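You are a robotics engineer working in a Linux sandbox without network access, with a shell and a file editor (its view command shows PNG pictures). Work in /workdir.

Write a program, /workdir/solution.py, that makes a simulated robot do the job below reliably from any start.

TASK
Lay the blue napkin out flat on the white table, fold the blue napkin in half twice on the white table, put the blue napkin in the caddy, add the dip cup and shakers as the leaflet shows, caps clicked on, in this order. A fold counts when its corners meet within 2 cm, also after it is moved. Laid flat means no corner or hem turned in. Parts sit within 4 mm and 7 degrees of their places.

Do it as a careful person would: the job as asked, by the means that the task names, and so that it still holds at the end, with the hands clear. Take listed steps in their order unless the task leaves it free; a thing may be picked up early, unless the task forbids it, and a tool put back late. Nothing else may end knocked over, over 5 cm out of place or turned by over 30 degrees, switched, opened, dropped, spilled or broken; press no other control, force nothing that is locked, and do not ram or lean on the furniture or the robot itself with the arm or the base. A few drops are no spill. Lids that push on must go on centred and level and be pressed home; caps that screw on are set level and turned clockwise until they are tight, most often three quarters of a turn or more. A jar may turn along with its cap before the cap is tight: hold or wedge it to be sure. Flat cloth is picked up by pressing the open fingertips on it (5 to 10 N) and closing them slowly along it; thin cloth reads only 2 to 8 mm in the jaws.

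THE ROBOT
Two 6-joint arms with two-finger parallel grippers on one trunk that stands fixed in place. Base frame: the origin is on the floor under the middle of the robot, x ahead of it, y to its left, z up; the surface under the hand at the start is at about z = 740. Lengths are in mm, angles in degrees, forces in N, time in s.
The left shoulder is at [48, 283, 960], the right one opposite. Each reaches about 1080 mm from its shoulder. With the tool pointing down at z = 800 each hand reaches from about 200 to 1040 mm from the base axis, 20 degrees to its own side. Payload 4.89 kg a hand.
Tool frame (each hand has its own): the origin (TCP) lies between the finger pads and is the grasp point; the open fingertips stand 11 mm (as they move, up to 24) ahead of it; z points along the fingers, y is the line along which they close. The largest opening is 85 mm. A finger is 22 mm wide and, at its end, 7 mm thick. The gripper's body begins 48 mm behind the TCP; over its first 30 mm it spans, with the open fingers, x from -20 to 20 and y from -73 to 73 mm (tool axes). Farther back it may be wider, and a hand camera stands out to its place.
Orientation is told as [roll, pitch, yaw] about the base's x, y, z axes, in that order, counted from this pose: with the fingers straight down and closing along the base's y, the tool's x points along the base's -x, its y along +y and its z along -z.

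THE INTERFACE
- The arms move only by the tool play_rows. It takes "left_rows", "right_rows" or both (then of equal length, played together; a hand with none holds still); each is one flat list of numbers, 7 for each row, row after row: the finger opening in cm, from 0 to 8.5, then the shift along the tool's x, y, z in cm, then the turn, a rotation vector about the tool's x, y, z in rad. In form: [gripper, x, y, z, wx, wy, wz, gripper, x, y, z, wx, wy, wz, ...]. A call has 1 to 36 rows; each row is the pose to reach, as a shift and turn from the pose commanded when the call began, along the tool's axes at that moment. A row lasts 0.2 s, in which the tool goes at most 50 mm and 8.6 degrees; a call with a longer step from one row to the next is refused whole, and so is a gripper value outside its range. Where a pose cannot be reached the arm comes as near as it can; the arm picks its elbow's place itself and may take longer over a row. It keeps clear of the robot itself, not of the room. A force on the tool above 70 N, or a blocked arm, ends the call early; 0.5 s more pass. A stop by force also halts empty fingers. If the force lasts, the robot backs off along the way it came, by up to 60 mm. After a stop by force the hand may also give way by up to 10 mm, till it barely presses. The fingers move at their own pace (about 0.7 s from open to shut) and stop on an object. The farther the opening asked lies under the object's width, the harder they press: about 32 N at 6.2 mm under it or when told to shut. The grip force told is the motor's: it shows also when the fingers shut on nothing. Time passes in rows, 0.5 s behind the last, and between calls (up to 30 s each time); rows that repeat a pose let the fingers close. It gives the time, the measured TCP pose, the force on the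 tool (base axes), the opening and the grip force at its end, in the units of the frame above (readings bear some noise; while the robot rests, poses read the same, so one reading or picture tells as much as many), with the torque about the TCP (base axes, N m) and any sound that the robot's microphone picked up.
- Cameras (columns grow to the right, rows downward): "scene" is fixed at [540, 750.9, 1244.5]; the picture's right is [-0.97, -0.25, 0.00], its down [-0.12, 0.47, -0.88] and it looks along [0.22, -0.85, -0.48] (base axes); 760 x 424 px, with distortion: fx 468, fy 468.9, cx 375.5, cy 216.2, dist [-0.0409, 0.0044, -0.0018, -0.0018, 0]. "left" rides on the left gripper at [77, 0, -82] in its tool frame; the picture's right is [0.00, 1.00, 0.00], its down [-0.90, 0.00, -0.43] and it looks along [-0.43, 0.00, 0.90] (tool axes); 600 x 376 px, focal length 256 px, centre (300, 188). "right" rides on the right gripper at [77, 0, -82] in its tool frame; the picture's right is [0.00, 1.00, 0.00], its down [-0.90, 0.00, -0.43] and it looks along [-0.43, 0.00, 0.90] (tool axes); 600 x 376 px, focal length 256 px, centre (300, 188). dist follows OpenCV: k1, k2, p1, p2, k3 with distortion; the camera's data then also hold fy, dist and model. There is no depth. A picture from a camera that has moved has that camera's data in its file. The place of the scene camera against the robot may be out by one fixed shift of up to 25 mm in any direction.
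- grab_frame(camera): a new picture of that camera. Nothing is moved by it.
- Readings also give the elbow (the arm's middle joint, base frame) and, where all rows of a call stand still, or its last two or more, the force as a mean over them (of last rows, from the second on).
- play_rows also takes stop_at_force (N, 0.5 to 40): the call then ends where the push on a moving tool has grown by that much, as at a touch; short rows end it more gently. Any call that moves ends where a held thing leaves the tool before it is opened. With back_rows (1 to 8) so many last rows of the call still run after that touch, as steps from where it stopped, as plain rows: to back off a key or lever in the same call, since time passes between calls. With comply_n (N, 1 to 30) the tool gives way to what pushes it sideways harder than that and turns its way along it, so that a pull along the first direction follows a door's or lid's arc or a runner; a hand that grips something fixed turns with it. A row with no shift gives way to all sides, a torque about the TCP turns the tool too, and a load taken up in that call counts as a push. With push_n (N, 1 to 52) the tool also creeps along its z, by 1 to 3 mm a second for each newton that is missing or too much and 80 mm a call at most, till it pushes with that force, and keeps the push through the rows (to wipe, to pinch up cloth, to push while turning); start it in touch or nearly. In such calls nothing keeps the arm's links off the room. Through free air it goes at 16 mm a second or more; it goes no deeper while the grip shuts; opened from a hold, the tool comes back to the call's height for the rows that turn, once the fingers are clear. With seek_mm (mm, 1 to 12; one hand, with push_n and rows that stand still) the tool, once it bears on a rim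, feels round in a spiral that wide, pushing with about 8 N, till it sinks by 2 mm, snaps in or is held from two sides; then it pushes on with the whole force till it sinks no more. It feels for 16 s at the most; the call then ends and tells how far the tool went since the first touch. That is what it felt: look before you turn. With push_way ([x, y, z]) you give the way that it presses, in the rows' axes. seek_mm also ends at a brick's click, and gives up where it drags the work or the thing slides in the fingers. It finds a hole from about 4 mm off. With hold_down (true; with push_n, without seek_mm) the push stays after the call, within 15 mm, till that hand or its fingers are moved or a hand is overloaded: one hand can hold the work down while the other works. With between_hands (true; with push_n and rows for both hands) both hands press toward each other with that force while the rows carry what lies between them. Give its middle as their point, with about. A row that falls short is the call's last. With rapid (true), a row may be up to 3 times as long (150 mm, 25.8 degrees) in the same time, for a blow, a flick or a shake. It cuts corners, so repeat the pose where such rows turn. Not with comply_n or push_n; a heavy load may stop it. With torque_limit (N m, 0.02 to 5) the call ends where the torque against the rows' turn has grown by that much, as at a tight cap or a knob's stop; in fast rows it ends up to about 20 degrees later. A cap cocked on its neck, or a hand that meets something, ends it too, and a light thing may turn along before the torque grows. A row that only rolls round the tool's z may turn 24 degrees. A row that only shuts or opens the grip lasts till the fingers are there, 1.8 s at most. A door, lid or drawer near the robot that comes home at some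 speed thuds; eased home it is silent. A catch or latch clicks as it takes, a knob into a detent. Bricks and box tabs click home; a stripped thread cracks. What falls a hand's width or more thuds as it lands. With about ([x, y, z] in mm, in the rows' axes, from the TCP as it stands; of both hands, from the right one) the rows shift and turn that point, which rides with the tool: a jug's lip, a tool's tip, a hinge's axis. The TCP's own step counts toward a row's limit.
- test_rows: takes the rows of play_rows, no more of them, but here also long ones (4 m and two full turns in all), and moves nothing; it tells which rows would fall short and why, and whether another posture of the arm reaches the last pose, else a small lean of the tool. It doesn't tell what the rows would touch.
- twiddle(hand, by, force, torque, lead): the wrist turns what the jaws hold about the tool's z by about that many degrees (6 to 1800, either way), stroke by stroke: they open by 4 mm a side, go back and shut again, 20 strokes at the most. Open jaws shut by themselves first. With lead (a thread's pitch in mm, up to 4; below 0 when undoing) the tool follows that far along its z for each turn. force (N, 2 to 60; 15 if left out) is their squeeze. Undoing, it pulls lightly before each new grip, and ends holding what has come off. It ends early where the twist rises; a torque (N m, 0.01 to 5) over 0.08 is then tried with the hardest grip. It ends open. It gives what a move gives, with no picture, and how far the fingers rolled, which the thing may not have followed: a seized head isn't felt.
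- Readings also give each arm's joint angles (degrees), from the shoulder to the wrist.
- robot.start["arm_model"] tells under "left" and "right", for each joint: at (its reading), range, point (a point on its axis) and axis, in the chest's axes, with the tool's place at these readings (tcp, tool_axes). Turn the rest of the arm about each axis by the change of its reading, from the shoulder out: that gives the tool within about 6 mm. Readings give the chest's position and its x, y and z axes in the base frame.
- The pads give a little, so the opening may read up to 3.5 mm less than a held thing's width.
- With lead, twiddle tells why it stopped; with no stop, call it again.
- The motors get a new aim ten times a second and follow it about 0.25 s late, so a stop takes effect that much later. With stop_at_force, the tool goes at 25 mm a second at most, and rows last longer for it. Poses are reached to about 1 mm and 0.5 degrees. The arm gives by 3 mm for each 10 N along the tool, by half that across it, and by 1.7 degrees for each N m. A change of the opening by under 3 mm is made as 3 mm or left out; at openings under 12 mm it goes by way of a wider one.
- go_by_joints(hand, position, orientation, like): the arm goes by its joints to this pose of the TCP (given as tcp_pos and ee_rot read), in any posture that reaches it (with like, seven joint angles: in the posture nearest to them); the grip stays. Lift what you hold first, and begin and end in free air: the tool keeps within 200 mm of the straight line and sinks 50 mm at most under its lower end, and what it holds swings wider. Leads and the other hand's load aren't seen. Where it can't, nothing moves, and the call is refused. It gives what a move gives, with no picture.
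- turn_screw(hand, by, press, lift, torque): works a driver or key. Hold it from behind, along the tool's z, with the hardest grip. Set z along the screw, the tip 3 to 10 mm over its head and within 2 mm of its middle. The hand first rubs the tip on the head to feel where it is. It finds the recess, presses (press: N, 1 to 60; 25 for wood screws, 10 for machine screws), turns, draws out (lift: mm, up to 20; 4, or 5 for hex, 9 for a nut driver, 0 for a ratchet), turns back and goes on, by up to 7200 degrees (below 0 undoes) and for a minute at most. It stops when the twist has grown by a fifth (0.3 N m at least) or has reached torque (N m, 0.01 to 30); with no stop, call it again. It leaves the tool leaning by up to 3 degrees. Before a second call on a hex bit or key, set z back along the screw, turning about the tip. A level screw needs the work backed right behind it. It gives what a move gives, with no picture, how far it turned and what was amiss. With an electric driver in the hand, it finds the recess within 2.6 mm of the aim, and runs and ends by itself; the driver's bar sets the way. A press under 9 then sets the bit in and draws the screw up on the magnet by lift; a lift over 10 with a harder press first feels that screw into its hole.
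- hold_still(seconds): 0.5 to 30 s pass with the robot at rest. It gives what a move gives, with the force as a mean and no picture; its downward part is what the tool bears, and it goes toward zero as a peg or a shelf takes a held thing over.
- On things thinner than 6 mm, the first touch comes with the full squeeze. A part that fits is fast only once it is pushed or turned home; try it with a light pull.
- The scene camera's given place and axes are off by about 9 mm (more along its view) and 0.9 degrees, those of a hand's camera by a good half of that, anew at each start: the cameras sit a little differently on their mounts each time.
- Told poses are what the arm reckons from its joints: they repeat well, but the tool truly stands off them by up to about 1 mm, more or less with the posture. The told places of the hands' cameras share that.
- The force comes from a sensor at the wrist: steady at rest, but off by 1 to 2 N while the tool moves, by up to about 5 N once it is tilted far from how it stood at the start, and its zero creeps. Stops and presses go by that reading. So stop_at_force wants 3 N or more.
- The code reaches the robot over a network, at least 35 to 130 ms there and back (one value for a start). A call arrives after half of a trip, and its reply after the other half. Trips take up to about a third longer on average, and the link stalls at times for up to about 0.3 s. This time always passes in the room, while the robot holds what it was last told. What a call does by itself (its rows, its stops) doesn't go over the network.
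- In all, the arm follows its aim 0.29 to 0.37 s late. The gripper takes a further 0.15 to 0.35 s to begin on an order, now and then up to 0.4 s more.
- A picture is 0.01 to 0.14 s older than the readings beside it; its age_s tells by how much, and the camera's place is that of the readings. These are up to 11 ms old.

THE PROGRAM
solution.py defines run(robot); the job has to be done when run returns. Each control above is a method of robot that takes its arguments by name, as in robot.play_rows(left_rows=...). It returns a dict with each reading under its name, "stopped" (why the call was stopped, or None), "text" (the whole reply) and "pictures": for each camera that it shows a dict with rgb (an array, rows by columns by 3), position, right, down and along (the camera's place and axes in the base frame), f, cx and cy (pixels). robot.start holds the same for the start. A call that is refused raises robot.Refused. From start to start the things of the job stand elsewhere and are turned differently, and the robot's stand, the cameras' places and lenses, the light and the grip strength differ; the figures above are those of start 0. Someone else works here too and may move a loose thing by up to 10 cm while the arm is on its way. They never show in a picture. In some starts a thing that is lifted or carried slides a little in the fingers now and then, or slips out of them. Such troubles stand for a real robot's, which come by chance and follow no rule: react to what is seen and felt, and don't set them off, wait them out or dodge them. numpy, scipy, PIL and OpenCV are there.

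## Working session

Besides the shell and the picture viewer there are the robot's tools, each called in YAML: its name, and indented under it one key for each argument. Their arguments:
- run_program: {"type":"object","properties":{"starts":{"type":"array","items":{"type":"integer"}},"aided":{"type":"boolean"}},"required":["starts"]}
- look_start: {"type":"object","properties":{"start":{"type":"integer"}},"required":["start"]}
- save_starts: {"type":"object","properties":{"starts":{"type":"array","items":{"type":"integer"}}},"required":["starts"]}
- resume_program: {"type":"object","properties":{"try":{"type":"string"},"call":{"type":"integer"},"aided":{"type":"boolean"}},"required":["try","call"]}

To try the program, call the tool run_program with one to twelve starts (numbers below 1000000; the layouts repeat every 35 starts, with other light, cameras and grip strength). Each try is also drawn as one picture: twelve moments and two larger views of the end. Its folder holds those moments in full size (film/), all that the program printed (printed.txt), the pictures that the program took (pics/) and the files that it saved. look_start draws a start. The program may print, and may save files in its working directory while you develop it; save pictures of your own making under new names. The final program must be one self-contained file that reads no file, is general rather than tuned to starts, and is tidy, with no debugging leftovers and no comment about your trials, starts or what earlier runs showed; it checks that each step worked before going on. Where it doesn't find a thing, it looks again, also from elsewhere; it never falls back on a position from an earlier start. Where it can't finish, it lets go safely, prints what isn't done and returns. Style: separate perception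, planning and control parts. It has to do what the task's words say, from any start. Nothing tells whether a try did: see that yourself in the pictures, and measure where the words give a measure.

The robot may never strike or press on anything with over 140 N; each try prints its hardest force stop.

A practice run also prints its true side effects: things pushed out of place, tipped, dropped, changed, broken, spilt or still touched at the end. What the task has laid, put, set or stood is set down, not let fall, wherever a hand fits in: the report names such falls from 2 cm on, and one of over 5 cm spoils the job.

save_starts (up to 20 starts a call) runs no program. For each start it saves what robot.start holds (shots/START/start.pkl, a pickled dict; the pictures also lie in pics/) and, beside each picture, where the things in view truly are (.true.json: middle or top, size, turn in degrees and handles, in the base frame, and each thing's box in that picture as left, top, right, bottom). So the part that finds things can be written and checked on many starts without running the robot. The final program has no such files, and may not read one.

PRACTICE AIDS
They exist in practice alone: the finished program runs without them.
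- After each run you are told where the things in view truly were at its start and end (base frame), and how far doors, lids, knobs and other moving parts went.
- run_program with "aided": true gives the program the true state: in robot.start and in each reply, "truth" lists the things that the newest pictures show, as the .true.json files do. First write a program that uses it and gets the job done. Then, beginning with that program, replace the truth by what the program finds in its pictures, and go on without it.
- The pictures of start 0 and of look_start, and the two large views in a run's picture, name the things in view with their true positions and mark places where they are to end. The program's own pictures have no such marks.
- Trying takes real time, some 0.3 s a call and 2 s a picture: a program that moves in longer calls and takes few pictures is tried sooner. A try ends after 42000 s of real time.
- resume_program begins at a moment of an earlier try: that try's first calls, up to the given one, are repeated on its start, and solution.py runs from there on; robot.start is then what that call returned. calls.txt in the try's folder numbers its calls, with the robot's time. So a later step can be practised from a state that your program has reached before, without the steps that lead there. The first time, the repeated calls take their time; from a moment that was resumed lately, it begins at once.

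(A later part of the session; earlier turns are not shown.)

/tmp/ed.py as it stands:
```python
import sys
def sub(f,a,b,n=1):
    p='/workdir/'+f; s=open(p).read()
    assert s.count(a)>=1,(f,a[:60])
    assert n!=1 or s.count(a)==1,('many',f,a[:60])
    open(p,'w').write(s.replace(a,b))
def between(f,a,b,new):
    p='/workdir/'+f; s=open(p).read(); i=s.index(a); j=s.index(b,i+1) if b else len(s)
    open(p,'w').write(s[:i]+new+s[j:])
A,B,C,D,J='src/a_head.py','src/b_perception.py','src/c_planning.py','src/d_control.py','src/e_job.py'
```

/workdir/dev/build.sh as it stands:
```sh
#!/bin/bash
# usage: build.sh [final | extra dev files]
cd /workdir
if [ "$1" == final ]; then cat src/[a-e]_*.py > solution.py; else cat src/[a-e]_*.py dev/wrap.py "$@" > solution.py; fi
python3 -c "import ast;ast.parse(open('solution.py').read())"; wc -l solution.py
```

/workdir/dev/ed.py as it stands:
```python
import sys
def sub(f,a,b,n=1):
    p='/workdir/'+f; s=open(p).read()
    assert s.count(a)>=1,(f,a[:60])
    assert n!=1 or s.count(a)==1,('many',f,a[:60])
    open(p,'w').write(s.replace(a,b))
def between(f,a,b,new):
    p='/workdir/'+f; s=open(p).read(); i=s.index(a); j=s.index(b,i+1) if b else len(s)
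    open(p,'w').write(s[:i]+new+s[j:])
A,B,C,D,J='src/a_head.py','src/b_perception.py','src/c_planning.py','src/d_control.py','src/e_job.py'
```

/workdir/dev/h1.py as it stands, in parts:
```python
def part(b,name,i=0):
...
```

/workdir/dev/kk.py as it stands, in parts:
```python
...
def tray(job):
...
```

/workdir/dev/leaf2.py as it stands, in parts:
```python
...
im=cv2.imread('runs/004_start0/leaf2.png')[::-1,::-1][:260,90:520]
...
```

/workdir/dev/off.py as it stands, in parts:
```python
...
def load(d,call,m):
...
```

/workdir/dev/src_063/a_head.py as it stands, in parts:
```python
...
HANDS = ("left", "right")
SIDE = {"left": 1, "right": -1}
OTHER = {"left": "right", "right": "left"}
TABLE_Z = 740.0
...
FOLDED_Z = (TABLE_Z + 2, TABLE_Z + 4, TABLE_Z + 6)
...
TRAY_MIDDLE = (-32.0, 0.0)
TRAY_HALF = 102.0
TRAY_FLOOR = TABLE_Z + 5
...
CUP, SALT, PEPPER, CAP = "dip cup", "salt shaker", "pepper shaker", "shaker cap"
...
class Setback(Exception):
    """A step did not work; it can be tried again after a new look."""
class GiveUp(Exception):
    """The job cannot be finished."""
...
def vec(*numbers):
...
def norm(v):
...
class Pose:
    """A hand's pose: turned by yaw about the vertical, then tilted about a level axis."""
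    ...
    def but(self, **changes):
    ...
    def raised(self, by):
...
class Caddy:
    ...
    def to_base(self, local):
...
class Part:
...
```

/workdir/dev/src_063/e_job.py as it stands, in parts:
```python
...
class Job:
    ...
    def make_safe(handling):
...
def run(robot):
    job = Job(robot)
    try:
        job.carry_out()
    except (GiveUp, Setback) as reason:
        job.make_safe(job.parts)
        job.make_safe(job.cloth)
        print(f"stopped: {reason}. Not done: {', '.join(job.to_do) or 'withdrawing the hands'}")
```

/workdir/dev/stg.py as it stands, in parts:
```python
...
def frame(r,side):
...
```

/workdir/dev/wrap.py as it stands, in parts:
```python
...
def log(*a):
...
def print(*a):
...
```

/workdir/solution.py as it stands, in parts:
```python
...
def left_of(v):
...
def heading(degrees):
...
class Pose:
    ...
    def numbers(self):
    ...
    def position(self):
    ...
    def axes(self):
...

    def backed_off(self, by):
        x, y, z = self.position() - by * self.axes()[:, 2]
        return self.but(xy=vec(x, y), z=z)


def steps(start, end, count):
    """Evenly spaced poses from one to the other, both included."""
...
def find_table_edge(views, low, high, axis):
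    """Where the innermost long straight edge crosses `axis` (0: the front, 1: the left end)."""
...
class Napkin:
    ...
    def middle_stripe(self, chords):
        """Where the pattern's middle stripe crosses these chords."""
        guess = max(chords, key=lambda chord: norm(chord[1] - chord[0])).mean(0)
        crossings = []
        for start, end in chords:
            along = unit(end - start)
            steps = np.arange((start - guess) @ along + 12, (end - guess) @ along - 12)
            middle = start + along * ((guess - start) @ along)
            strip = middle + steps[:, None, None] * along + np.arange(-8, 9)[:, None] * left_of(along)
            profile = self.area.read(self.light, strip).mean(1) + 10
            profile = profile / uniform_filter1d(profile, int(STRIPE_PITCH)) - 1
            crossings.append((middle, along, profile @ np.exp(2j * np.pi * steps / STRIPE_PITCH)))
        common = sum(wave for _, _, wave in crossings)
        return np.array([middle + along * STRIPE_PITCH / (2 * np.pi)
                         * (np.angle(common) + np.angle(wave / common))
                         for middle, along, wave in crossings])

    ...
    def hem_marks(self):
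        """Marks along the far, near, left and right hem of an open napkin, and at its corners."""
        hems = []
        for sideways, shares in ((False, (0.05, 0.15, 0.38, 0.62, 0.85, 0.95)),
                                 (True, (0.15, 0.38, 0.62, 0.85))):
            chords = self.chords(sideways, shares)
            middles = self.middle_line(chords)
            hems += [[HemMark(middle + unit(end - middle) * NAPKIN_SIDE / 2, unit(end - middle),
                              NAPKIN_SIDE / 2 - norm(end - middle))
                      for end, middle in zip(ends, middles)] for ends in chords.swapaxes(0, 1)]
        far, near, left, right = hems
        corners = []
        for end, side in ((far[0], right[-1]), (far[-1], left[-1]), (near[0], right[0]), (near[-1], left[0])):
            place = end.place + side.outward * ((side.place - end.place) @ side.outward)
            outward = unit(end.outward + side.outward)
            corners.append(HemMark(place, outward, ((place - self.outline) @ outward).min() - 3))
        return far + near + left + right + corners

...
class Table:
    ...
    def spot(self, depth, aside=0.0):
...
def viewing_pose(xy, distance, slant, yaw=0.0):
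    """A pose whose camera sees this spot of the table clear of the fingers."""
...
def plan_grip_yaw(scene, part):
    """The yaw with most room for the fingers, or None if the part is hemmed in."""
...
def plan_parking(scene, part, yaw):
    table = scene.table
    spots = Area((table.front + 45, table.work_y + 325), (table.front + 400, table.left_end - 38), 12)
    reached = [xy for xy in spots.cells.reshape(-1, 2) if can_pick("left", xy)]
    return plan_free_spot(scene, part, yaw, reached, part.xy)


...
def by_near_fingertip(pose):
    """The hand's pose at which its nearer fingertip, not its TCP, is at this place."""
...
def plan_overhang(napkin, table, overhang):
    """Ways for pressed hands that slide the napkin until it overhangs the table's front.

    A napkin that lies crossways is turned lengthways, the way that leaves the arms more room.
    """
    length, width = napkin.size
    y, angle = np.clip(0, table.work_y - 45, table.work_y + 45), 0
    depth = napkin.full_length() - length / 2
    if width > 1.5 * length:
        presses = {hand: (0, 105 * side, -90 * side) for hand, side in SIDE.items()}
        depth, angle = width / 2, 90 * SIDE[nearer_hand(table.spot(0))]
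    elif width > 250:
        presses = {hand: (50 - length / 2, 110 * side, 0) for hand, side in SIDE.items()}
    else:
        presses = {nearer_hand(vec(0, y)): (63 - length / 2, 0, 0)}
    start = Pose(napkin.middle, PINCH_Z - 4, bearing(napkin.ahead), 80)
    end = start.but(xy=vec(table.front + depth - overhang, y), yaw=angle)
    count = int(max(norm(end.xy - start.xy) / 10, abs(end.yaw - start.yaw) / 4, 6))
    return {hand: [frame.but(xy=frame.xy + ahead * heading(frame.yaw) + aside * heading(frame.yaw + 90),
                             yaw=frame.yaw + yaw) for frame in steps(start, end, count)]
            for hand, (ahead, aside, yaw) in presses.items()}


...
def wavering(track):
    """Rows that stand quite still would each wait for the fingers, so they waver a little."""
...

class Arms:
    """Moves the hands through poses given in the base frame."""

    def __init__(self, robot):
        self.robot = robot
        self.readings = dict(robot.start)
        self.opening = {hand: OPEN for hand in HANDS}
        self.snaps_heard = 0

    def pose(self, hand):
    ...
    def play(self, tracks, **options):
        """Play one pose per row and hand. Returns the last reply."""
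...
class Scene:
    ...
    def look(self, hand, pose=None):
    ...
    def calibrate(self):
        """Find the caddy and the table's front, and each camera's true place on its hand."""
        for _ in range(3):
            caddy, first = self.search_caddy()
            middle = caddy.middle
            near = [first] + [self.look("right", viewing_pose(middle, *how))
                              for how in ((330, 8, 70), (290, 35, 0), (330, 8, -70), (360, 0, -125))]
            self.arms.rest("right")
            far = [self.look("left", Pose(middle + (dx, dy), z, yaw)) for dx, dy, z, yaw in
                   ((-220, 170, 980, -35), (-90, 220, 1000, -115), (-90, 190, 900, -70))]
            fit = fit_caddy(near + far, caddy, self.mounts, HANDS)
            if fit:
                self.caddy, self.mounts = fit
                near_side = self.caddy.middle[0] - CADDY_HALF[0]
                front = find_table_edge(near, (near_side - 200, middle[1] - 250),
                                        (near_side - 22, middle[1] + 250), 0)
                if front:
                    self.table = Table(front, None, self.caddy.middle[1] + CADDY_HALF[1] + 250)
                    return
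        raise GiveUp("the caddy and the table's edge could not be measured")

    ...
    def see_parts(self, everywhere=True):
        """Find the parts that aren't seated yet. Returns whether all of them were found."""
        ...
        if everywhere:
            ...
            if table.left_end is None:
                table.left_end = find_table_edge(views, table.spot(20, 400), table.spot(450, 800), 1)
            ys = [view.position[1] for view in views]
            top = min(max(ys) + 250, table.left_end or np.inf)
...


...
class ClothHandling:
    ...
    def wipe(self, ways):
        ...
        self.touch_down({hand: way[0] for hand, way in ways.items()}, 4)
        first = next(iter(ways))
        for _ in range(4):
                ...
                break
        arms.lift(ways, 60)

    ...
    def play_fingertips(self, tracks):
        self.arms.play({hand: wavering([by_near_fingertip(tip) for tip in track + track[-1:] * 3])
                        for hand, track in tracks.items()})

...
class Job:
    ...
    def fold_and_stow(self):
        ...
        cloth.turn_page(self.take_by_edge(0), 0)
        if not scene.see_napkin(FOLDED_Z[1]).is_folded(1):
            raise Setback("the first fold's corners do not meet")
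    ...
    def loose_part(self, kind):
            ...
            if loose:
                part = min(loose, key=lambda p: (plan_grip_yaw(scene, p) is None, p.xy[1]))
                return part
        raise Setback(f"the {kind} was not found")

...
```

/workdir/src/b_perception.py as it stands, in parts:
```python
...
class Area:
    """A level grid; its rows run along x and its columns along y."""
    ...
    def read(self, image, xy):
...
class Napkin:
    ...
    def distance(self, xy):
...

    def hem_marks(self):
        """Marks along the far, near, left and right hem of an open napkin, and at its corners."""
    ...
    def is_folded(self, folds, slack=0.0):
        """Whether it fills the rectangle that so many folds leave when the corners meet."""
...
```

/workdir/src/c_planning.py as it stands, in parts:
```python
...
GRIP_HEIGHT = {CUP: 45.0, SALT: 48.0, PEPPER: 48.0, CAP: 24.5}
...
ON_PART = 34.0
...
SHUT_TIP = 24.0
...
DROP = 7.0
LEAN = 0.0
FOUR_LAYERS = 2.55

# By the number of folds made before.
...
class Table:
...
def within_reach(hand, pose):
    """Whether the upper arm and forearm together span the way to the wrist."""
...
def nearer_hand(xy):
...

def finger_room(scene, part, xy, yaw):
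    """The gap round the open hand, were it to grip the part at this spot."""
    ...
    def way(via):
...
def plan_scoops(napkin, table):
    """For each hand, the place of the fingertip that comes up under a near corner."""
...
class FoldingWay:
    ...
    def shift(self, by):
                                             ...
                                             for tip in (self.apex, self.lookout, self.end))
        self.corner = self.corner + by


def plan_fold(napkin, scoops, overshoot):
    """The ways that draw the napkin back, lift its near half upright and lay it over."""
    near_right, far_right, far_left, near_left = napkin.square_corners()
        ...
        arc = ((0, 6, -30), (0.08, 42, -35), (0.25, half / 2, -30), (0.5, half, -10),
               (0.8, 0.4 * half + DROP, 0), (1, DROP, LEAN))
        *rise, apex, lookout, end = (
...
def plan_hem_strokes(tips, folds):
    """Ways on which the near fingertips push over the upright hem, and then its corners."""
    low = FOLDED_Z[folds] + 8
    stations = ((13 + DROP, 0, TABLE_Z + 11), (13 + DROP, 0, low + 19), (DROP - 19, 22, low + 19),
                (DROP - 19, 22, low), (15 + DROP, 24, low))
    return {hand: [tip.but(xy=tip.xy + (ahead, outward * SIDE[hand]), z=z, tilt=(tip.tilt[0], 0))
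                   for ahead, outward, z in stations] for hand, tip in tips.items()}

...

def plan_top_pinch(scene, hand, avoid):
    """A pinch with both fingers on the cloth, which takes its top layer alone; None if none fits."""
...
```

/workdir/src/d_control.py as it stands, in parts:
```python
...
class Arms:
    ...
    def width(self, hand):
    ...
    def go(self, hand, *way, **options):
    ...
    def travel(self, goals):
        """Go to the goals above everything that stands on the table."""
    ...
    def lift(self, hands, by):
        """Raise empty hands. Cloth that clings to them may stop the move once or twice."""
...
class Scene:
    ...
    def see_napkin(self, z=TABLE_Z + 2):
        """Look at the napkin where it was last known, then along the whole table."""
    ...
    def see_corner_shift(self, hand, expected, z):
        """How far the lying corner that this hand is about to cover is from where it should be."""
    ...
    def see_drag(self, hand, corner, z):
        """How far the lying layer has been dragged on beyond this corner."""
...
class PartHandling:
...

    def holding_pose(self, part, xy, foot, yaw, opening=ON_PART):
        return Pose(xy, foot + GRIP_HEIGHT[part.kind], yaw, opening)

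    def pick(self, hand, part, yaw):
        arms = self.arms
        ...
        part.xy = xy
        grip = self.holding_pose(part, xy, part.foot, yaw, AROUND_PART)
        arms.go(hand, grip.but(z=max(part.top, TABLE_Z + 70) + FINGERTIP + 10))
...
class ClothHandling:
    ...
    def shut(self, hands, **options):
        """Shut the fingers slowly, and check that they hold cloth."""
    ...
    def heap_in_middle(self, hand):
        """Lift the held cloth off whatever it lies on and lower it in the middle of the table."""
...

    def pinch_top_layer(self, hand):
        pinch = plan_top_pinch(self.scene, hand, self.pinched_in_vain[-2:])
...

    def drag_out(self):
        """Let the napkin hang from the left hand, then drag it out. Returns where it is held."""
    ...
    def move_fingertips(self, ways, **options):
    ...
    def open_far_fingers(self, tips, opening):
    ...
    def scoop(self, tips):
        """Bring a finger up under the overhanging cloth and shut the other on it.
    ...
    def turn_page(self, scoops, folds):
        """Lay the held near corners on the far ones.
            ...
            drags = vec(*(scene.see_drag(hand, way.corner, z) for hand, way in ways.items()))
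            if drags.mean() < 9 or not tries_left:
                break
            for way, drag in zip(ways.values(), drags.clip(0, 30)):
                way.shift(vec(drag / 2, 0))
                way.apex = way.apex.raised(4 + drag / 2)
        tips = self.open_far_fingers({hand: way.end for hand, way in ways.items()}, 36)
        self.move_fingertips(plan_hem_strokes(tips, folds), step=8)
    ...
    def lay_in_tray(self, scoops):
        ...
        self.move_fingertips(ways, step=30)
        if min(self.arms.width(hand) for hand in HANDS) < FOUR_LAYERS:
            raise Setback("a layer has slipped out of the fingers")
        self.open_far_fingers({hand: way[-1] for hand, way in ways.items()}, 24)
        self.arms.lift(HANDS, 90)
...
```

```bash
cd /workdir; cp -r src dev/src_064; python3 - <<'E'
exec(open('/workdir/dev/ed.py').read())
between(C,'def plan_top_pinch',None,'''def plan_tray_grab(scene, hand, avoid):
    """A grip on cloth in the tray that stays clear of its walls and floor; None if none fits."""
    room = vec(1, 1) * (TRAY_HALF - 50)
    spots = scene.caddy.to_base(Area(-room, room, 10).cells.reshape(-1, 2) + TRAY_MIDDLE)
    spots = spots[scene.napkin.distance(spots) == 0]
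    for xy in spots[np.argsort(norm(spots - scene.napkin.middle))]:
        pose = Pose(xy, TRAY_FLOOR + SHUT_TIP + 3, 0.0, 60)
        if within_reach(hand, pose.raised(150)) and all(norm(xy - spot) > 30 for spot in avoid):
            return pose
    return None


''')
between(D,'    def pinch_top_layer','    def drag_out','''    def grab_in_tray(self, hand):
        """Gather up cloth in the tray. The fingers must not press on its floor as they shut."""
        grab = plan_tray_grab(self.scene, hand, self.pinched_in_vain[-2:])
        if grab is None:
            return False
        self.arms.travel({hand: grab.raised(50)})
        if self.arms.go(hand, grab, stop_at_force=3):
            self.arms.go(hand, self.arms.pose(hand).raised(5))
        self.shut([hand])
        return True

    def bring_to_middle(self):
        first = nearer_hand(self.scene.napkin.middle - (0, self.scene.table.work_y - 100))
        for grip in (self.pinch_sharp_tip, self.grab_in_tray):
            for hand in (first, OTHER[first]):
                if grip(hand):
                    return self.heap_in_middle(hand)
        raise GiveUp("the napkin lies out of the hands' reach")

''')
sub(D,'''        if min(self.arms.width(hand) for hand in HANDS) < FOUR_LAYERS:
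            raise Setback("a layer has slipped out of the fingers")
''','')
sub(C,'LEAN = 0.0\nFOUR_LAYERS = 2.55\n','')
sub(C,'(1, DROP, LEAN))','(1, DROP, 0))')
sub(C,'''    stations = ((13 + DROP, 0, TABLE_Z + 11), (13 + DROP, 0, low + 19), (DROP - 19, 22, low + 19),
                (DROP - 19, 22, low), (15 + DROP, 24, low))
    return {hand: [tip.but(xy=tip.xy + (ahead, outward * SIDE[hand]), z=z, tilt=(tip.tilt[0], 0))
''','''    stations = ((20, 0, TABLE_Z + 11), (20, 0, low + 19), (-12, 22, low + 19), (-12, 22, low),
                (22, 24, low))
    return {hand: [tip.but(xy=tip.xy + (ahead, outward * SIDE[hand]), z=z)
''')
E
cat > dev/m1.py <<'E'
CAL={100:((688.8,-365.2),.276,502.81,565.8,-7.22,[-5,1.4,-4.8,.1,.4,-.2],[.2,0,.5,-.4,.1,-.7],[(CAP,712,306),(SALT,561,411),(CUP,561,314),(CAP,800,351),(PEPPER,655,406)]),
 147:((687.8,-414.9),-.02,501.81,518.1,-56.92,[-.1,-1.8,-2.7,-.3,-.3,0],[7.2,-4.2,-.4,-.2,.3,-.3],[(CAP,757,445),(CUP,579,404),(CAP,548,267),(PEPPER,642,266),(SALT,741,383)]),
 175:((688.5,-364.7),.383,502.46,567.3,-6.69,[-5,2,7.5,-.5,-.2,-.2],[-1.6,-4.7,2.5,.1,1.3,0],[(CAP,549,388),(CAP,607,311),(CUP,655,425),(SALT,703,340),(PEPPER,829,333)])}
def setup(robot,k):
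    j=Job(robot); s=j.scene; m,a,f,le,wy,ml,mr,P=CAL[k]
    s.caddy=Caddy(vec(*m),a); s.table=Table(f,le,wy); s.mounts={'left':vec(*ml),'right':vec(*mr)}
    s.parts=[Part(k,vec(x,y)) for k,x,y in P]
    return j
E
cat > dev/m2.py <<'E'
def custom(robot):
    j=setup(robot,K0)
    for _ in range(3):
        j.scene.see_napkin()
        try:
            j.cloth.bring_to_middle(); break
        except Setback as e:
            print(e); j.make_safe(j.cloth)
    j.scene.see_napkin()
E
echo "K0=147" > dev/k.py; dev/build.sh dev/v9.py dev/m1.py dev/m2.py dev/k.py; tail -3 runs/064_start147/calls.txt
```

```text
2045 solution.py
235 515.8 s play_rows
236 517.1 s play_rows
237 520.7 s play_rows
```

resume_program:
  try: "064_start147"
  call: 237
  aided: true

```text
start 147: the program ran to its end; ended at 591 s after 20 calls; force stops 0; side effects: none; picture: runs/065_start147/film.png
truly, at the start (base frame, mm): blue napkin middle [855.0, 162.0, 758.0], its own corners [[762.0, 220.0, 741.0], [758.0, 122.0, 744.0], [927.0, 119.0, 744.0], [933.0, 250.0, 741.0]], 22% lying open; white table top [820.0, -105.0, 740.0], turned 0.0 degrees; caddy top [657.0, -415.0, 745.0], turned -90.0 degrees; salt shaker middle [744.0, 384.0, 775.0], turned -15.0 degrees; pepper shaker middle [643.0, 82.0, 775.0], turned -155.0 degrees; dip cup middle [581.0, 405.0, 762.0], turned -1.0 degrees; shaker cap middle [618.0, -35.0, 748.0], turned -106.0 degrees; shaker cap middle [759.0, 447.0, 748.0], turned 0.0 degrees; caddy middle [689.0, -415.0, 754.0], turned -90.0 degrees
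truly, at the end (base frame, mm): blue napkin middle [707.0, -107.0, 762.0], its own corners [[730.0, -171.0, 741.0], [614.0, -124.0, 743.0], [605.0, -74.0, 741.0], [692.0, -143.0, 745.0]], 19% lying open; white table top [820.0, -105.0, 740.0], turned 0.0 degrees; caddy top [657.0, -415.0, 745.0], turned -90.0 degrees; salt shaker middle [744.0, 384.0, 775.0], turned -15.0 degrees; pepper shaker middle [645.0, 268.0, 775.0], turned -155.0 degrees; dip cup middle [581.0, 405.0, 762.0], turned -1.0 degrees; shaker cap middle [550.0, 268.0, 748.0], turned -106.0 degrees; shaker cap middle [759.0, 447.0, 748.0], turned 0.0 degrees; caddy middle [689.0, -415.0, 754.0], turned -90.0 degrees
```

```bash
cd /workdir; cut -c1-220 runs/065_start147/log.txt; echo "K0=100" > dev/k.py; dev/build.sh dev/v9.py dev/m1.py dev/m2.py dev/k.py
```

```text
[526 c4 1106s] napkin [ 655.4 -404.4] size [175.4 139.4] ang -2 sides [177.1 137.2 152.1  86.5] cover 0.167 TRUE open 0.26 top 760 K [[570, -494, 747], [574, -494, 753], [579, -502, 748], [571, -494, 746]] near [1, 7, 11
[532 c8 1111s] napkin [ 650.3 -412.9] size [167.  179.1] ang 2 sides [156.3 165.6 148.  176.1] cover 0.247 TRUE open 0.26 top 760 K [[570, -494, 747], [574, -494, 753], [579, -502, 748], [571, -494, 746]] near [1, 7, 11,
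[573 c12 1259s] shut ('right', 1.6)
[582 c15 1299s] heap_in_middle
[587 c19 1304s] napkin [ 691.4 -111.6] size [203.9 136.2] ang -9 sides [180.3 112.  169.9  88. ] cover 0.176 TRUE open 0.19 top 804 K [[730, -171, 741], [614, -124, 743], [605, -74, 741], [692, -143, 745]] near [47, 51, 
[591 c20 1308s] END TRUE open 0.19 top 804 K [[730, -171, 741], [614, -124, 743], [605, -74, 741], [692, -143, 745]] near [47, 51, 51, 47] max 158
2045 solution.py
```

resume_program:
  try: "061_start100"
  call: 344
  aided: true

```text
start 100: the program ran to its end; ended at 901 s after 43 calls; force stops 0; side effects: none; picture: runs/066_start100/film.png
truly, at the start (base frame, mm): blue napkin middle [856.0, 215.0, 757.0], its own corners [[769.0, 270.0, 741.0], [764.0, 172.0, 749.0], [953.0, 227.0, 741.0], [931.0, 311.0, 741.0]], 23% lying open; white table top [820.0, -55.0, 740.0], turned 0.0 degrees; caddy top [657.0, -365.0, 745.0], turned -90.0 degrees; salt shaker middle [676.0, 42.0, 775.0], turned -88.0 degrees; pepper shaker middle [656.0, 410.0, 775.0], turned -115.0 degrees; dip cup middle [564.0, 221.0, 762.0], turned 8.0 degrees; shaker cap middle [714.0, 309.0, 748.0], turned 143.0 degrees; shaker cap middle [612.0, 140.0, 748.0], turned 12.0 degrees; caddy middle [689.0, -365.0, 754.0], turned -90.0 degrees; caddy leaflet middle [975.0, -102.0, 873.0], turned -82.0 degrees
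truly, at the end (base frame, mm): blue napkin middle [697.0, -50.0, 763.0], its own corners [[747.0, -95.0, 741.0], [789.0, -54.0, 742.0], [620.0, -51.0, 741.0], [617.0, -25.0, 748.0]], 16% lying open; white table top [820.0, -55.0, 740.0], turned 0.0 degrees; caddy top [657.0, -365.0, 745.0], turned -90.0 degrees; salt shaker middle [562.0, 415.0, 775.0], turned -89.0 degrees; pepper shaker middle [656.0, 410.0, 775.0], turned -115.0 degrees; dip cup middle [562.0, 317.0, 762.0], turned 6.0 degrees; shaker cap middle [714.0, 309.0, 748.0], turned 143.0 degrees; shaker cap middle [802.0, 354.0, 748.0], turned 12.0 degrees; caddy middle [689.0, -365.0, 754.0], turned -90.0 degrees
the right hand pinched no cloth
stopped in row 4 (right hand): the held thing left the tool; the commanded pose is now the measured one
```

```bash
cd /workdir; python3 - <<'E'
exec(open('/workdir/dev/ed.py').read())
sub(D,'''                way.shift(vec(drag / 2, 0))
                way.apex = way.apex.raised(4 + drag / 2)
''','''                way.shift(vec(drag / 2, 0))
                way.apex, way.lookout = way.apex.raised(4 + drag / 2), way.lookout.raised(drag * 0.8)
''')
E
cat > dev/m3.py <<'E'
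def custom(robot):
    j=setup(robot,175); s=j.scene
    s.see_napkin()
    sc=plan_scoops(s.napkin,s.table); j.cloth.scoop(sc)
    j.cloth.turn_page(sc,0)
    s.see_napkin(FOLDED_Z[1]).is_folded(1)
E
dev/build.sh dev/v9.py dev/m1.py dev/m3.py
```

```text
2041 solution.py
```

resume_program:
  try: "064_start175"
  call: 172
  aided: true

```text
start 175: the program ran to its end; ended at 415 s after 25 calls; force stops 0; side effects: none; picture: runs/067_start175/film.png
truly, at the start (base frame, mm): blue napkin middle [830.0, 210.0, 758.0], its own corners [[736.0, 257.0, 741.0], [730.0, 156.0, 755.0], [926.0, 158.0, 741.0], [888.0, 310.0, 741.0]], 26% lying open; white table top [820.0, -55.0, 740.0], turned 0.0 degrees; caddy top [657.0, -365.0, 745.0], turned -90.0 degrees; salt shaker middle [685.0, 131.0, 775.0], turned -175.0 degrees; pepper shaker middle [832.0, 334.0, 775.0], turned -172.0 degrees; dip cup middle [674.0, 42.0, 762.0], turned -76.0 degrees; shaker cap middle [569.0, 213.0, 748.0], turned 74.0 degrees; shaker cap middle [610.0, 312.0, 748.0], turned -175.0 degrees; caddy middle [689.0, -365.0, 754.0], turned -90.0 degrees
truly, at the end (base frame, mm): blue napkin middle [691.0, -9.0, 742.0], its own corners [[780.0, -167.0, 746.0], [758.0, 160.0, 748.0], [765.0, 161.0, 745.0], [778.0, -170.0, 745.0]], 51% lying open; white table top [820.0, -55.0, 740.0], turned 0.0 degrees; caddy top [657.0, -365.0, 745.0], turned -90.0 degrees; salt shaker middle [707.0, 342.0, 775.0], turned -175.0 degrees; pepper shaker middle [832.0, 334.0, 775.0], turned -172.0 degrees; dip cup middle [659.0, 426.0, 762.0], turned -76.0 degrees; shaker cap middle [552.0, 390.0, 748.0], turned 74.0 degrees; shaker cap middle [610.0, 312.0, 748.0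], turned -175.0 degrees; caddy middle [689.0, -365.0, 754.0], turned -90.0 degrees
```

```bash
cd /workdir; grep "see_\|CHECK" runs/067_start175/log.txt | cut -c1-200
```

```text
[390 c12 871s] see_corner_shift left [754.5 163.3] [ 8. -1.] [[679, -165, 827], [679, 160, 819], [761, 158, 750], [747, -170, 753]]
[390 c13 873s] see_corner_shift right [ 753.5 -167.7] [ 0. -4.] [[679, -165, 827], [679, 160, 819], [761, 158, 750], [747, -170, 753]]
[393 c15 886s] see_drag left [762.5 160.8] DRAG 0 [1.5, 1.5] [[745, -167, 768], [747, 159, 758], [763, 159, 750], [758, -171, 749]]
[393 c16 887s] see_drag right [ 753.5 -170.2] DRAG 6 [1.5, 1.5] [[745, -167, 768], [747, 159, 758], [763, 159, 750], [758, -171, 749]]
[415 c25 915s] is_folded CHECK 1 0 True 170x344 0.926 TRUE open 0.51 top 752 K [[780, -167, 746], [758, 160, 748], [765, 161, 745], [778, -170, 745]] near [4, 8, 8, 4] max 331
```

```bash
cd /workdir; cat > dev/m3.py <<'E'
class _N:
    size=vec(334,337)
    def square_corners(s): return np.array([(489.5,-169.),(818.5,-168.3),(820.5,163.4),(489.5,164.)])
def custom(robot):
    j=setup(robot,175); scene=s=j.scene; self=j.cloth; z=FOLDED_Z[0]
    j.arms.opening={h:0 for h in HANDS}
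    sc=plan_scoops(_N(),s.table)
    ways=plan_fold(_N(),sc,1.0)
    ways['left'].shift(vec(6,4)); ways['right'].shift(vec(8,4))
    drags=vec(22,19)
    for tries_left in (1,0):
        for way, drag in zip(ways.values(), drags.clip(0, 30)):
            way.shift(vec(drag / 2, 0))
            way.apex, way.lookout = way.apex.raised(4 + drag / 2), way.lookout.raised(drag * 0.8)
        self.move_fingertips({hand: [way.apex, way.lookout] for hand, way in ways.items()}, step=18)
        shifts = np.array([scene.see_corner_shift(hand, way.corner, z) for hand, way in ways.items()])
        shifts[:, 1] = shifts[:, 1].mean()
        for way, shift in zip(ways.values(), shifts.clip(-20, 20)):
            way.shift(shift)
        self.move_fingertips({hand: [way.end] for hand, way in ways.items()}, step=12)
        drags = vec(*(scene.see_drag(hand, way.corner, z) for hand, way in ways.items()))
        if drags.mean() < 9: break
    tips = self.open_far_fingers({hand: way.end for hand, way in ways.items()}, 36)
    self.move_fingertips(plan_hem_strokes(tips, 0), step=8)
    self.arms.lift(HANDS, 90)
    s.see_napkin(FOLDED_Z[1]).is_folded(1)
E
dev/build.sh dev/v9.py dev/m1.py dev/m3.py
```

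```text
2061 solution.py
```

resume_program:
  try: "064_start175"
  call: 183
  aided: true

```text
start 175: the program ran to its end; ended at 421 s after 21 calls; force stops 0; side effects: none; picture: runs/068_start175/film.png
truly, at the start (base frame, mm): blue napkin middle [830.0, 210.0, 758.0], its own corners [[736.0, 257.0, 741.0], [730.0, 156.0, 755.0], [926.0, 158.0, 741.0], [888.0, 310.0, 741.0]], 26% lying open; white table top [820.0, -55.0, 740.0], turned 0.0 degrees; caddy top [657.0, -365.0, 745.0], turned -90.0 degrees; salt shaker middle [685.0, 131.0, 775.0], turned -175.0 degrees; pepper shaker middle [832.0, 334.0, 775.0], turned -172.0 degrees; dip cup middle [674.0, 42.0, 762.0], turned -76.0 degrees; shaker cap middle [569.0, 213.0, 748.0], turned 74.0 degrees; shaker cap middle [610.0, 312.0, 748.0], turned -175.0 degrees; caddy middle [689.0, -365.0, 754.0], turned -90.0 degrees
truly, at the end (base frame, mm): blue napkin middle [736.0, 3.0, 741.0], its own corners [[823.0, -158.0, 745.0], [805.0, 170.0, 749.0], [813.0, 170.0, 745.0], [824.0, -158.0, 745.0]], 51% lying open; white table top [820.0, -55.0, 740.0], turned 0.0 degrees; caddy top [657.0, -365.0, 745.0], turned -90.0 degrees; salt shaker middle [707.0, 342.0, 775.0], turned -175.0 degrees; pepper shaker middle [832.0, 334.0, 775.0], turned -172.0 degrees; dip cup middle [659.0, 426.0, 762.0], turned -76.0 degrees; shaker cap middle [552.0, 390.0, 748.0], turned 74.0 degrees; shaker cap middle [610.0, 312.0, 748.0], turned -175.0 degrees; caddy middle [689.0, -365.0, 754.0], turned -90.0 degrees
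```

```bash
cd /workdir; d=$(ls -d runs/*_start175 | tail -1); echo $d; grep "see_\|CHECK\|Error" $d/log.txt | cut -c1-200
```

```text
runs/068_start175
[388 c2 110s] see_corner_shift left [772.5 167.4] [11.  3.] [[696, -162, 839], [698, 164, 834], [783, 165, 750], [777, -161, 754]]
[388 c3 111s] see_corner_shift right [ 771.  -164.3] [11.  2.] [[696, -162, 839], [698, 164, 834], [783, 165, 750], [777, -161, 754]]
[391 c5 128s] see_drag left [783.5 169.9] DRAG 25 [1.5, 1.5] [[771, -159, 763], [771, 168, 755], [808, 168, 751], [801, -158, 753]]
[391 c6 129s] see_drag right [ 782.  -161.8] DRAG 22 [1.5, 1.5] [[771, -159, 763], [771, 168, 755], [808, 168, 751], [801, -158, 753]]
[396 c8 151s] see_corner_shift left [796.  169.9] [13.  3.] [[714, -158, 856], [722, 168, 854], [808, 168, 750], [800, -158, 754]]
[396 c9 152s] see_corner_shift right [ 793.  -161.8] [13.  3.] [[714, -159, 857], [722, 168, 854], [808, 168, 750], [800, -158, 754]]
[399 c11 171s] see_drag left [809.  172.9] DRAG 1 [1.5, 1.5] [[796, -156, 762], [796, 171, 756], [811, 168, 750], [803, -159, 752]]
[399 c12 172s] see_drag right [ 806.  -158.8] DRAG -3 [1.5, 1.5] [[796, -156, 762], [796, 171, 756], [811, 168, 750], [803, -159, 752]]
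[421 c21 211s] is_folded CHECK 1 0 True 173x340 0.925 TRUE open 0.51 top 749 K [[823, -158, 745], [805, 170, 749], [813, 170, 745], [824, -158, 745]] near [1, 9, 9, 1] max 329
```

```bash
cd /workdir; python3 - <<'E'
exec(open('/workdir/dev/ed.py').read())
sub(D,'''            for way, drag in zip(ways.values(), drags.clip(0, 30)):
                way.shift(vec(drag / 2, 0))
                way.apex, way.lookout = way.apex.raised(4 + drag / 2), way.lookout.raised(drag * 0.8)
''','''            for way, drag in zip(ways.values(), drags.clip(0, 25)):
                way.shift(vec(drag / 2, 0))
                way.heighten(0.75 * drag * tries_left)
''')
sub(D,'drags.mean() < 9 or','drags.mean() < 11 or')
sub(C,'''        self.corner = self.corner + by
''','''        self.corner = self.corner + by

    def heighten(self, by):
        self.apex, self.lookout = self.apex.raised(0.8 * by), self.lookout.raised(by)
''')
sub('dev/m3.py','way.apex, way.lookout = way.apex.raised(4 + drag / 2), way.lookout.raised(drag * 0.8)','way.heighten(0.75*drag*(tries_left+1))')
E
dev/build.sh dev/v9.py dev/m1.py dev/m3.py
```

```text
2064 solution.py
```

resume_program:
  try: "064_start175"
  call: 183
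  aided: true

```text
start 175: the program ran to its end; ended at 413 s after 15 calls; force stops 0; side effects: none; picture: runs/069_start175/film.png
truly, at the start (base frame, mm): blue napkin middle [830.0, 210.0, 758.0], its own corners [[736.0, 257.0, 741.0], [730.0, 156.0, 755.0], [926.0, 158.0, 741.0], [888.0, 310.0, 741.0]], 26% lying open; white table top [820.0, -55.0, 740.0], turned 0.0 degrees; caddy top [657.0, -365.0, 745.0], turned -90.0 degrees; salt shaker middle [685.0, 131.0, 775.0], turned -175.0 degrees; pepper shaker middle [832.0, 334.0, 775.0], turned -172.0 degrees; dip cup middle [674.0, 42.0, 762.0], turned -76.0 degrees; shaker cap middle [569.0, 213.0, 748.0], turned 74.0 degrees; shaker cap middle [610.0, 312.0, 748.0], turned -175.0 degrees; caddy middle [689.0, -365.0, 754.0], turned -90.0 degrees
truly, at the end (base frame, mm): blue napkin middle [720.0, -4.0, 741.0], its own corners [[817.0, -159.0, 744.0], [777.0, 169.0, 748.0], [784.0, 169.0, 745.0], [819.0, -159.0, 744.0]], 51% lying open; white table top [820.0, -55.0, 740.0], turned 0.0 degrees; caddy top [657.0, -365.0, 745.0], turned -90.0 degrees; salt shaker middle [707.0, 342.0, 775.0], turned -175.0 degrees; pepper shaker middle [832.0, 334.0, 775.0], turned -172.0 degrees; dip cup middle [659.0, 426.0, 762.0], turned -76.0 degrees; shaker cap middle [552.0, 390.0, 748.0], turned 74.0 degrees; shaker cap middle [610.0, 312.0, 748.0], turned -175.0 degrees; caddy middle [689.0, -365.0, 754.0], turned -90.0 degrees
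```

```bash
cd /workdir; d=$(ls -d runs/*_start175 | tail -1); echo $d; grep "see_\|CHECK\|Error" $d/log.txt | cut -c1-200; awk 'length>100{print FILENAME": "FNR": "length}' src/*.py; python3 -m pyflakes --version
```

```text
runs/069_start175
[387 c2 32s] see_corner_shift left [772.5 167.4] [11.  3.] [[694, -161, 852], [698, 164, 850], [783, 165, 750], [776, -161, 754]]
[387 c3 33s] see_corner_shift right [ 771.  -164.3] [10.  2.] [[694, -161, 852], [699, 164, 849], [783, 165, 750], [776, -161, 754]]
[390 c5 56s] see_drag left [783.5 169.9] DRAG 1 [1.5, 1.5] [[770, -160, 763], [770, 168, 756], [785, 166, 750], [777, -161, 754]]
[390 c6 57s] see_drag right [ 781.  -161.8] DRAG -4 [1.5, 1.5] [[770, -160, 763], [770, 168, 756], [785, 166, 750], [777, -161, 754]]
[413 c15 104s] is_folded CHECK 1 0 False 173x341 0.927 TRUE open 0.51 top 748 K [[817, -159, 744], [777, 169, 748], [784, 169, 745], [819, -159, 744]] near [2, 8, 8, 2] max 331
src/b_perception.py: 382: 102
src/b_perception.py: 422: 110
src/c_planning.py: 154: 102
src/c_planning.py: 332: 104
src/d_control.py: 161: 101
src/d_control.py: 256: 101
src/d_control.py: 486: 108
src/d_control.py: 488: 119
src/d_control.py: 610: 104
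src/d_control.py: 611: 106
python3.13: No module named pyflakes
```

```bash
cd /workdir; python3 - <<'E'
exec(open('/workdir/dev/ed.py').read())
sub(J,'see_napkin(FOLDED_Z[1]).is_folded(1):','see_napkin(FOLDED_Z[1]).is_folded(1, slack=1.5):')
sub(B,'''            strip = middle + steps[:, None, None] * along + np.arange(-8, 9)[:, None] * left_of(along)
''','''            strip = (middle + steps[:, None, None] * along
                     + np.arange(-8, 9)[:, None] * left_of(along))
''')
sub(B,'''        for end, side in ((far[0], right[-1]), (far[-1], left[-1]), (near[0], right[0]), (near[-1], left[0])):
''','''        for end, side in ((far[0], right[-1]), (far[-1], left[-1]),
                          (near[0], right[0]), (near[-1], left[0])):
''')
sub(C,'''    spots = Area((table.front + 45, table.work_y + 325), (table.front + 400, table.left_end - 38), 12)
''','''    spots = Area(table.spot(45, 325), (table.front + 400, table.left_end - 38), 12)
''')
sub(C,'''    return {hand: [frame.but(xy=frame.xy + ahead * heading(frame.yaw) + aside * heading(frame.yaw + 90),
                             yaw=frame.yaw + yaw) for frame in steps(start, end, count)]
            for hand, (ahead, aside, yaw) in presses.items()}
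''','''    return {hand: [frame.moved(*press) for frame in steps(start, end, count)]
            for hand, press in presses.items()}
''')
sub(A,'''    def backed_off(self, by):
        x, y, z = self.position() - by * self.axes()[:, 2]
        return self.but(xy=vec(x, y), z=z)
''','''    def moved(self, ahead, aside, yaw):
        """Shifted along its own level axes, and turned."""
        forward = heading(self.yaw)
        return self.but(xy=self.xy + ahead * forward + aside * left_of(forward), yaw=self.yaw + yaw)
''')
sub(D,'''            near = [first] + [self.look("right", viewing_pose(middle, *how))
                              for how in ((330, 8, 70), (290, 35, 0), (330, 8, -70), (360, 0, -125))]
''','''            near = [first] + [self.look("right", viewing_pose(middle, *how)) for how in
                              ((330, 8, 70), (290, 35, 0), (330, 8, -70), (360, 0, -125))]
''')
sub(D,'''                table.left_end = find_table_edge(views, table.spot(20, 400), table.spot(450, 800), 1)
''','''                region = table.spot(20, 400), table.spot(450, 800)
                table.left_end = find_table_edge(views, *region, 1)
''')
between(D,'        first = next(iter(ways))','        arms.lift(ways, 60)','''        lead = next(iter(ways))
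        for _ in range(4):
            here = {hand: arms.pose(hand) for hand in ways}
            done = np.argmin([norm(pose.but(z=here[lead].z).numbers() - here[lead].numbers())
                              for pose in ways[lead]])
            rest = {hand: wavering([pose.but(z=here[hand].z) for pose in held_at_end(way)[done + 1:]])
                    for hand, way in ways.items()}
            if not arms.play(rest, push_n=4)["stopped"]:
                break
''')
sub(D,'''            rest = {hand: wavering([pose.but(z=here[hand].z) for pose in held_at_end(way)[done + 1:]])
                    for hand, way in ways.items()}
            if not arms.play(rest, push_n=4)["stopped"]:
''','''            tracks = {hand: settling([pose.but(z=here[hand].z) for pose in way])[done + 1:]
                      for hand, way in ways.items()}
            if not arms.play(tracks, push_n=4)["stopped"]:
''')
sub(D,'''class Arms:
''','''def settling(track):
    """The track, with time at its end for the fingers to catch up."""
    return wavering(track + track[-1:] * 3)


class Arms:
''')
sub(D,'''        self.arms.play({hand: wavering([by_near_fingertip(tip) for tip in track + track[-1:] * 3])
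''','''        self.arms.play({hand: settling([by_near_fingertip(tip) for tip in track])
''')
sub(D,'''            self.move_fingertips({hand: [way.apex, way.lookout] for hand, way in ways.items()}, step=18)
            shifts = np.array([scene.see_corner_shift(hand, way.corner, z) for hand, way in ways.items()])
''','''            self.move_fingertips({h: [way.apex, way.lookout] for h, way in ways.items()}, step=18)
            shifts = vec(*(scene.see_corner_shift(h, way.corner, z) for h, way in ways.items()))
''')
sub(J,'''                part = min(loose, key=lambda p: (plan_grip_yaw(scene, p) is None, p.xy[1]))
                return part
''','''                return min(loose, key=lambda p: (plan_grip_yaw(scene, p) is None, p.xy[1]))
''')
E
dev/build.sh final; awk 'length>100{print FILENAME": "FNR": "length}' src/*.py
cat > dev/un.py <<'E'
import ast,re,collections
s=open('/workdir/solution.py').read(); t=ast.parse(s)
names=set()
for n in ast.walk(t):
    if isinstance(n,(ast.FunctionDef,ast.ClassDef)): names.add(n.name)
    if isinstance(n,ast.alias): names.add(n.asname or n.name)
    if isinstance(n,ast.Attribute) and isinstance(n.ctx,ast.Store): names.add(n.attr)
for n in t.body:
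    if isinstance(n,ast.Assign):
        for x in ast.walk(n.targets[0]):
            if isinstance(x,ast.Name): names.add(x.id)
print('unused',[k for k in names if len(re.findall(r'\b'+k+r'\b',s))<2])
for f in ast.walk(t):
    if isinstance(f,ast.FunctionDef):
        st={x.id for x in ast.walk(f) if isinstance(x,ast.Name) and isinstance(x.ctx,ast.Store)}|{a.arg for a in f.args.args}
        ld={x.id for x in ast.walk(f) if isinstance(x,ast.Name) and isinstance(x.ctx,ast.Load)}
        if st-ld-{'_'}: print(f.name,st-ld-{'_'})
import builtins
alln={x.id for x in ast.walk(t) if isinstance(x,ast.Name) and isinstance(x.ctx,ast.Load)}
defd={x.id for x in ast.walk(t) if isinstance(x,ast.Name) and isinstance(x.ctx,ast.Store)}|{a.arg for a in ast.walk(t) if isinstance(a,ast.arg)}|names|set(dir(builtins))|{h.name for h in ast.walk(t) if isinstance(h,ast.ExceptHandler)}
print('undefined',alln-defd)
E
python3 dev/un.py; grep -n "backed_off\|crease_ends\|snaps_heard" solution.py
```

```text
1933 solution.py
unused ['crease_ends']
holding_pose {'self'}
undefined set()
564:    def crease_ends(self, sideways):
1110:        self.snaps_heard = 0
1155:            self.snaps_heard += "snap" in reply["text"]
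1899:        if self.arms.snaps_heard == snaps_before:
1905:        return self.arms.snaps_heard > snaps_before
1920:            snaps, neck = self.arms.snaps_heard, WELL_FLOOR + HEIGHT[kind]
```

```bash
cd /workdir; python3 - <<'E'
exec(open('/workdir/dev/ed.py').read())
between(B,'    def crease_ends','    def hem_marks','')
sub(D,'''    def holding_pose(self, part, xy, foot, yaw, opening=ON_PART):
        return Pose(xy, foot + GRIP_HEIGHT[part.kind], yaw, opening)

''','')
sub(D,'self.holding_pose(','holding_pose(',0)
sub(C,'def finger_room(','''def holding_pose(part, xy, foot, yaw, opening=ON_PART):
    return Pose(xy, foot + GRIP_HEIGHT[part.kind], yaw, opening)


def finger_room(''')
sub(J,'except (GiveUp, Setback) as reason:','except Exception as reason:')
E
dev/build.sh final; python3 dev/un.py; ls shots | tr '\n' ' '; ls shots/3 shots/3/pics; python3 -c "
import json;d=json.load(open('shots/3/pics/000_scene.true.json'));print(json.dumps(d)[:2500])"; ls dev/*.jpg dev/*.png | tr '\n' ' ' | cut -c1-600
```

```text
1922 solution.py
unused []
undefined set()
0 1 10 11 12 13 14 15 16 17 18 19 2 20 21 22 23 24 25 26 27 28 29 3 30 31 32 33 34 4 5 6 7 8 9 shots/3:
pics
start.pkl

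shots/3/pics:
000_left.json
000_left.png
000_left.true.json
000_right.json
000_right.png
000_right.true.json
000_scene.json
000_scene.png
000_scene.true.json
{"time_s": 0.0, "things": [{"name": "blue napkin", "centre": [796.0, 136.0, 757.0], "corners": [[888.0, 228.0, 758.0], [679.0, 181.0, 744.0], [705.0, 79.0, 752.0], [914.0, 135.0, 756.0]], "top_z": 801.0, "own_corners": [[706.0, 178.0, 741.0], [705.0, 79.0, 752.0], [851.0, 62.0, 741.0], [832.0, 231.0, 741.0]], "lies_open": 0.25, "box": [338, 99, 409, 176]}, {"name": "white table", "top": [820.0, -105.0, 740.0], "size": [626.0, 1240.0], "yaw": 0.0}, {"name": "caddy", "top": [657.0, -415.0, 745.0], "size": [204.0, 204.0], "yaw": -90.0}, {"name": "salt shaker", "centre": [846.0, 278.0, 775.0], "size": [40.0, 40.0, 70.0], "yaw": 5.0, "tilt": 0, "foot_top_z": [740.0, 810.0], "box": [343, 87, 358, 110]}, {"name": "pepper shaker", "centre": [553.0, 413.0, 775.0], "size": [40.0, 40.0, 70.0], "yaw": 178.0, "tilt": 0, "foot_top_z": [740.0, 810.0], "box": [237, 130, 255, 152]}, {"name": "dip cup", "centre": [670.0, 398.0, 762.0], "size": [40.0, 40.0, 44.0], "yaw": -56.0, "tilt": 0, "foot_top_z": [740.0, 784.0], "box": [271, 111, 286, 128]}, {"name": "shaker cap", "centre": [578.0, 220.0, 748.0], "size": [39.0, 39.0, 16.0], "yaw": -108.0, "tilt": 0, "foot_top_z": [740.0, 756.0], "box": [297, 172, 311, 186]}, {"name": "shaker cap", "centre": [607.0, 93.0, 748.0], "size": [39.0, 39.0, 16.0], "yaw": 56.0, "tilt": 0, "foot_top_z": [740.0, 756.0], "box": [337, 192, 351, 206]}, {"name": "caddy", "centre": [689.0, -415.0, 754.0], "size": [216.0, 280.0, 28.0], "yaw": -90.0, "tilt": 0, "foot_top_z": [740.0, 768.0], "box": [458, 226, 580, 363]}]}
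dev/a.jpg dev/b.jpg dev/sheet_left_0.jpg dev/sheet_left_1.jpg dev/sheet_left_2.jpg dev/sheet_right_0.jpg dev/sheet_right_1.jpg dev/sheet_right_2.jpg dev/sheet_scene_0.jpg dev/sheet_scene_1.jpg dev/sheet_scene_2.jpg ls: cannot access 'dev/*.png': No such file or directory
```

```bash
cd /workdir; grep -il "leaf" dev/*.py | tr '\n' ' '; ls runs | head -24 | tr '\n' ' '; ls runs/00[12]*/ | head -40 | tr '\n' ' '; python3 - <<'E'
import json,glob,numpy as np
# which program pictures see the leaflet's middle best
for d in sorted(glob.glob('/workdir/runs/063*'))[:2]:
    best=[]
    for f in glob.glob(d+'/pics/*.json'):
        if 'true' in f: continue
        c=json.load(open(f))
        if 'position' not in c: continue
        p=np.array([975,-102,873.])-c['position']; l=np.array([c['right'],c['down'],c['along']])@p
        if l[2]>0: best.append((round(float(np.hypot(l[0],l[1])/l[2]),2),f.split('/')[-1],int(l[2])))
    print(d,sorted(best)[:4])
E
```

```text
dev/e1.py dev/h1.py dev/leaf2.py 002_start1 004_start0 005_start0 006_start10 006_start16 006_start18 006_start22 007_start1 007_start13 007_start14 007_start19 007_start2 007_start24 007_start3 007_start4 007_start5 007_start7 007_start8 007_start9 008_start1 008_start10 008_start13 008_start3 008_start4 pics /workdir/runs/063_start104 [(0.28, '000_scene.json', 1031), (0.6, '159_left.json', 272), (0.61, '498_left.json', 270), (0.61, '651_left.json', 271)]
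/workdir/runs/063_start134 [(0.25, '000_scene.json', 1167), (0.48, '278_left.json', 272), (0.48, '305_left.json', 271), (0.49, '257_left.json', 270)]
```

```bash
cd /workdir; python3 - <<'E'
import json,glob,numpy as np,cv2,re
tiles=[];seen=set()
for d in sorted(glob.glob('/workdir/runs/06[0-4]*'))[::-1]:
    k=int(d.split('start')[1])%35
    if k in seen: continue
    m=re.search(r'work_y=np.float64\(([-\d.]+)',open(d+'/log.txt').read())
    if not m: continue
    wy=float(m.group(1)); best=[]
    for f in glob.glob(d+'/pics/*[tf]t.json'):
        if 'true' in f: continue
        c=json.load(open(f))
        p=np.array([975,wy-95,873.])-c['position']; l=np.array([c['right'],c['down'],c['along']])@p
        if l[2]>0: best.append((abs(l[1])/l[2]+.4*abs(l[0])/l[2],f))
    if best:
        seen.add(k); im=cv2.imread(min(best)[1][:-4]+'png'); im=cv2.resize(im[:250,100:500],None,fx=.8,fy=.8,interpolation=cv2.INTER_AREA); cv2.putText(im,str(k),(4,18),0,.6,(0,0,255),2); tiles.append(im)
print(len(tiles))
while len(tiles)%6: tiles.append(tiles[0]*0)
cv2.imwrite('dev/a.jpg',np.vstack([np.hstack(tiles[i:i+6]) for i in range(0,len(tiles),6)]))
E
cat dev/leaf2.py | head -40
```

```text
21
import pickle,cv2,numpy as np,json
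def proj(pic,P):
    P=np.asarray(P,float)-pic['position']; x=P@pic['right'];y=P@pic['down'];z=P@pic['along']
    x=x/z;y=y/z
    if 'dist' in pic:
        k1,k2,p1,p2,k3=pic['dist'];r=x*x+y*y;d=1+k1*r+k2*r*r
        x,y=x*d+2*p1*x*y+p2*(r+2*x*x),y*d+p1*(r+2*y*y)+2*p2*x*y
    return np.stack([pic['cx']+pic['f']*x,pic['cy']+pic.get('fy',pic['f'])*y],-1)
ims=[]
for s in range(35):
    d=pickle.load(open(f'shots/{s}/start.pkl','rb'));pic=d['pictures']['scene']
    ty=[t for t in json.load(open(f'shots/{s}/pics/000_scene.true.json'))['things'] if t['name']=='white table'][0]['top'][1]
    u,v=np.meshgrid(np.linspace(330,-390,360),np.linspace(330,-10,200))
    P=np.stack([890+v*0.5,ty-80+u,740+v*0.866],-1)
    q=proj(pic,P).astype(np.float32)
    im=cv2.remap(pic['rgb'][:,:,::-1],q[...,0],q[...,1],cv2.INTER_CUBIC)
    cv2.putText(im,str(s),(5,25),0,0.7,(0,255,0),2);ims.append(im)
cv2.imwrite('dev/a.jpg',np.vstack([np.hstack(ims[i*5:i*5+5]) for i in range(7)]),[1,92])
im=cv2.imread('runs/004_start0/leaf2.png')[::-1,::-1][:260,90:520]
cv2.imwrite('dev/b.jpg',cv2.resize(im,None,fx=3,fy=3,interpolation=cv2.INTER_CUBIC))
```

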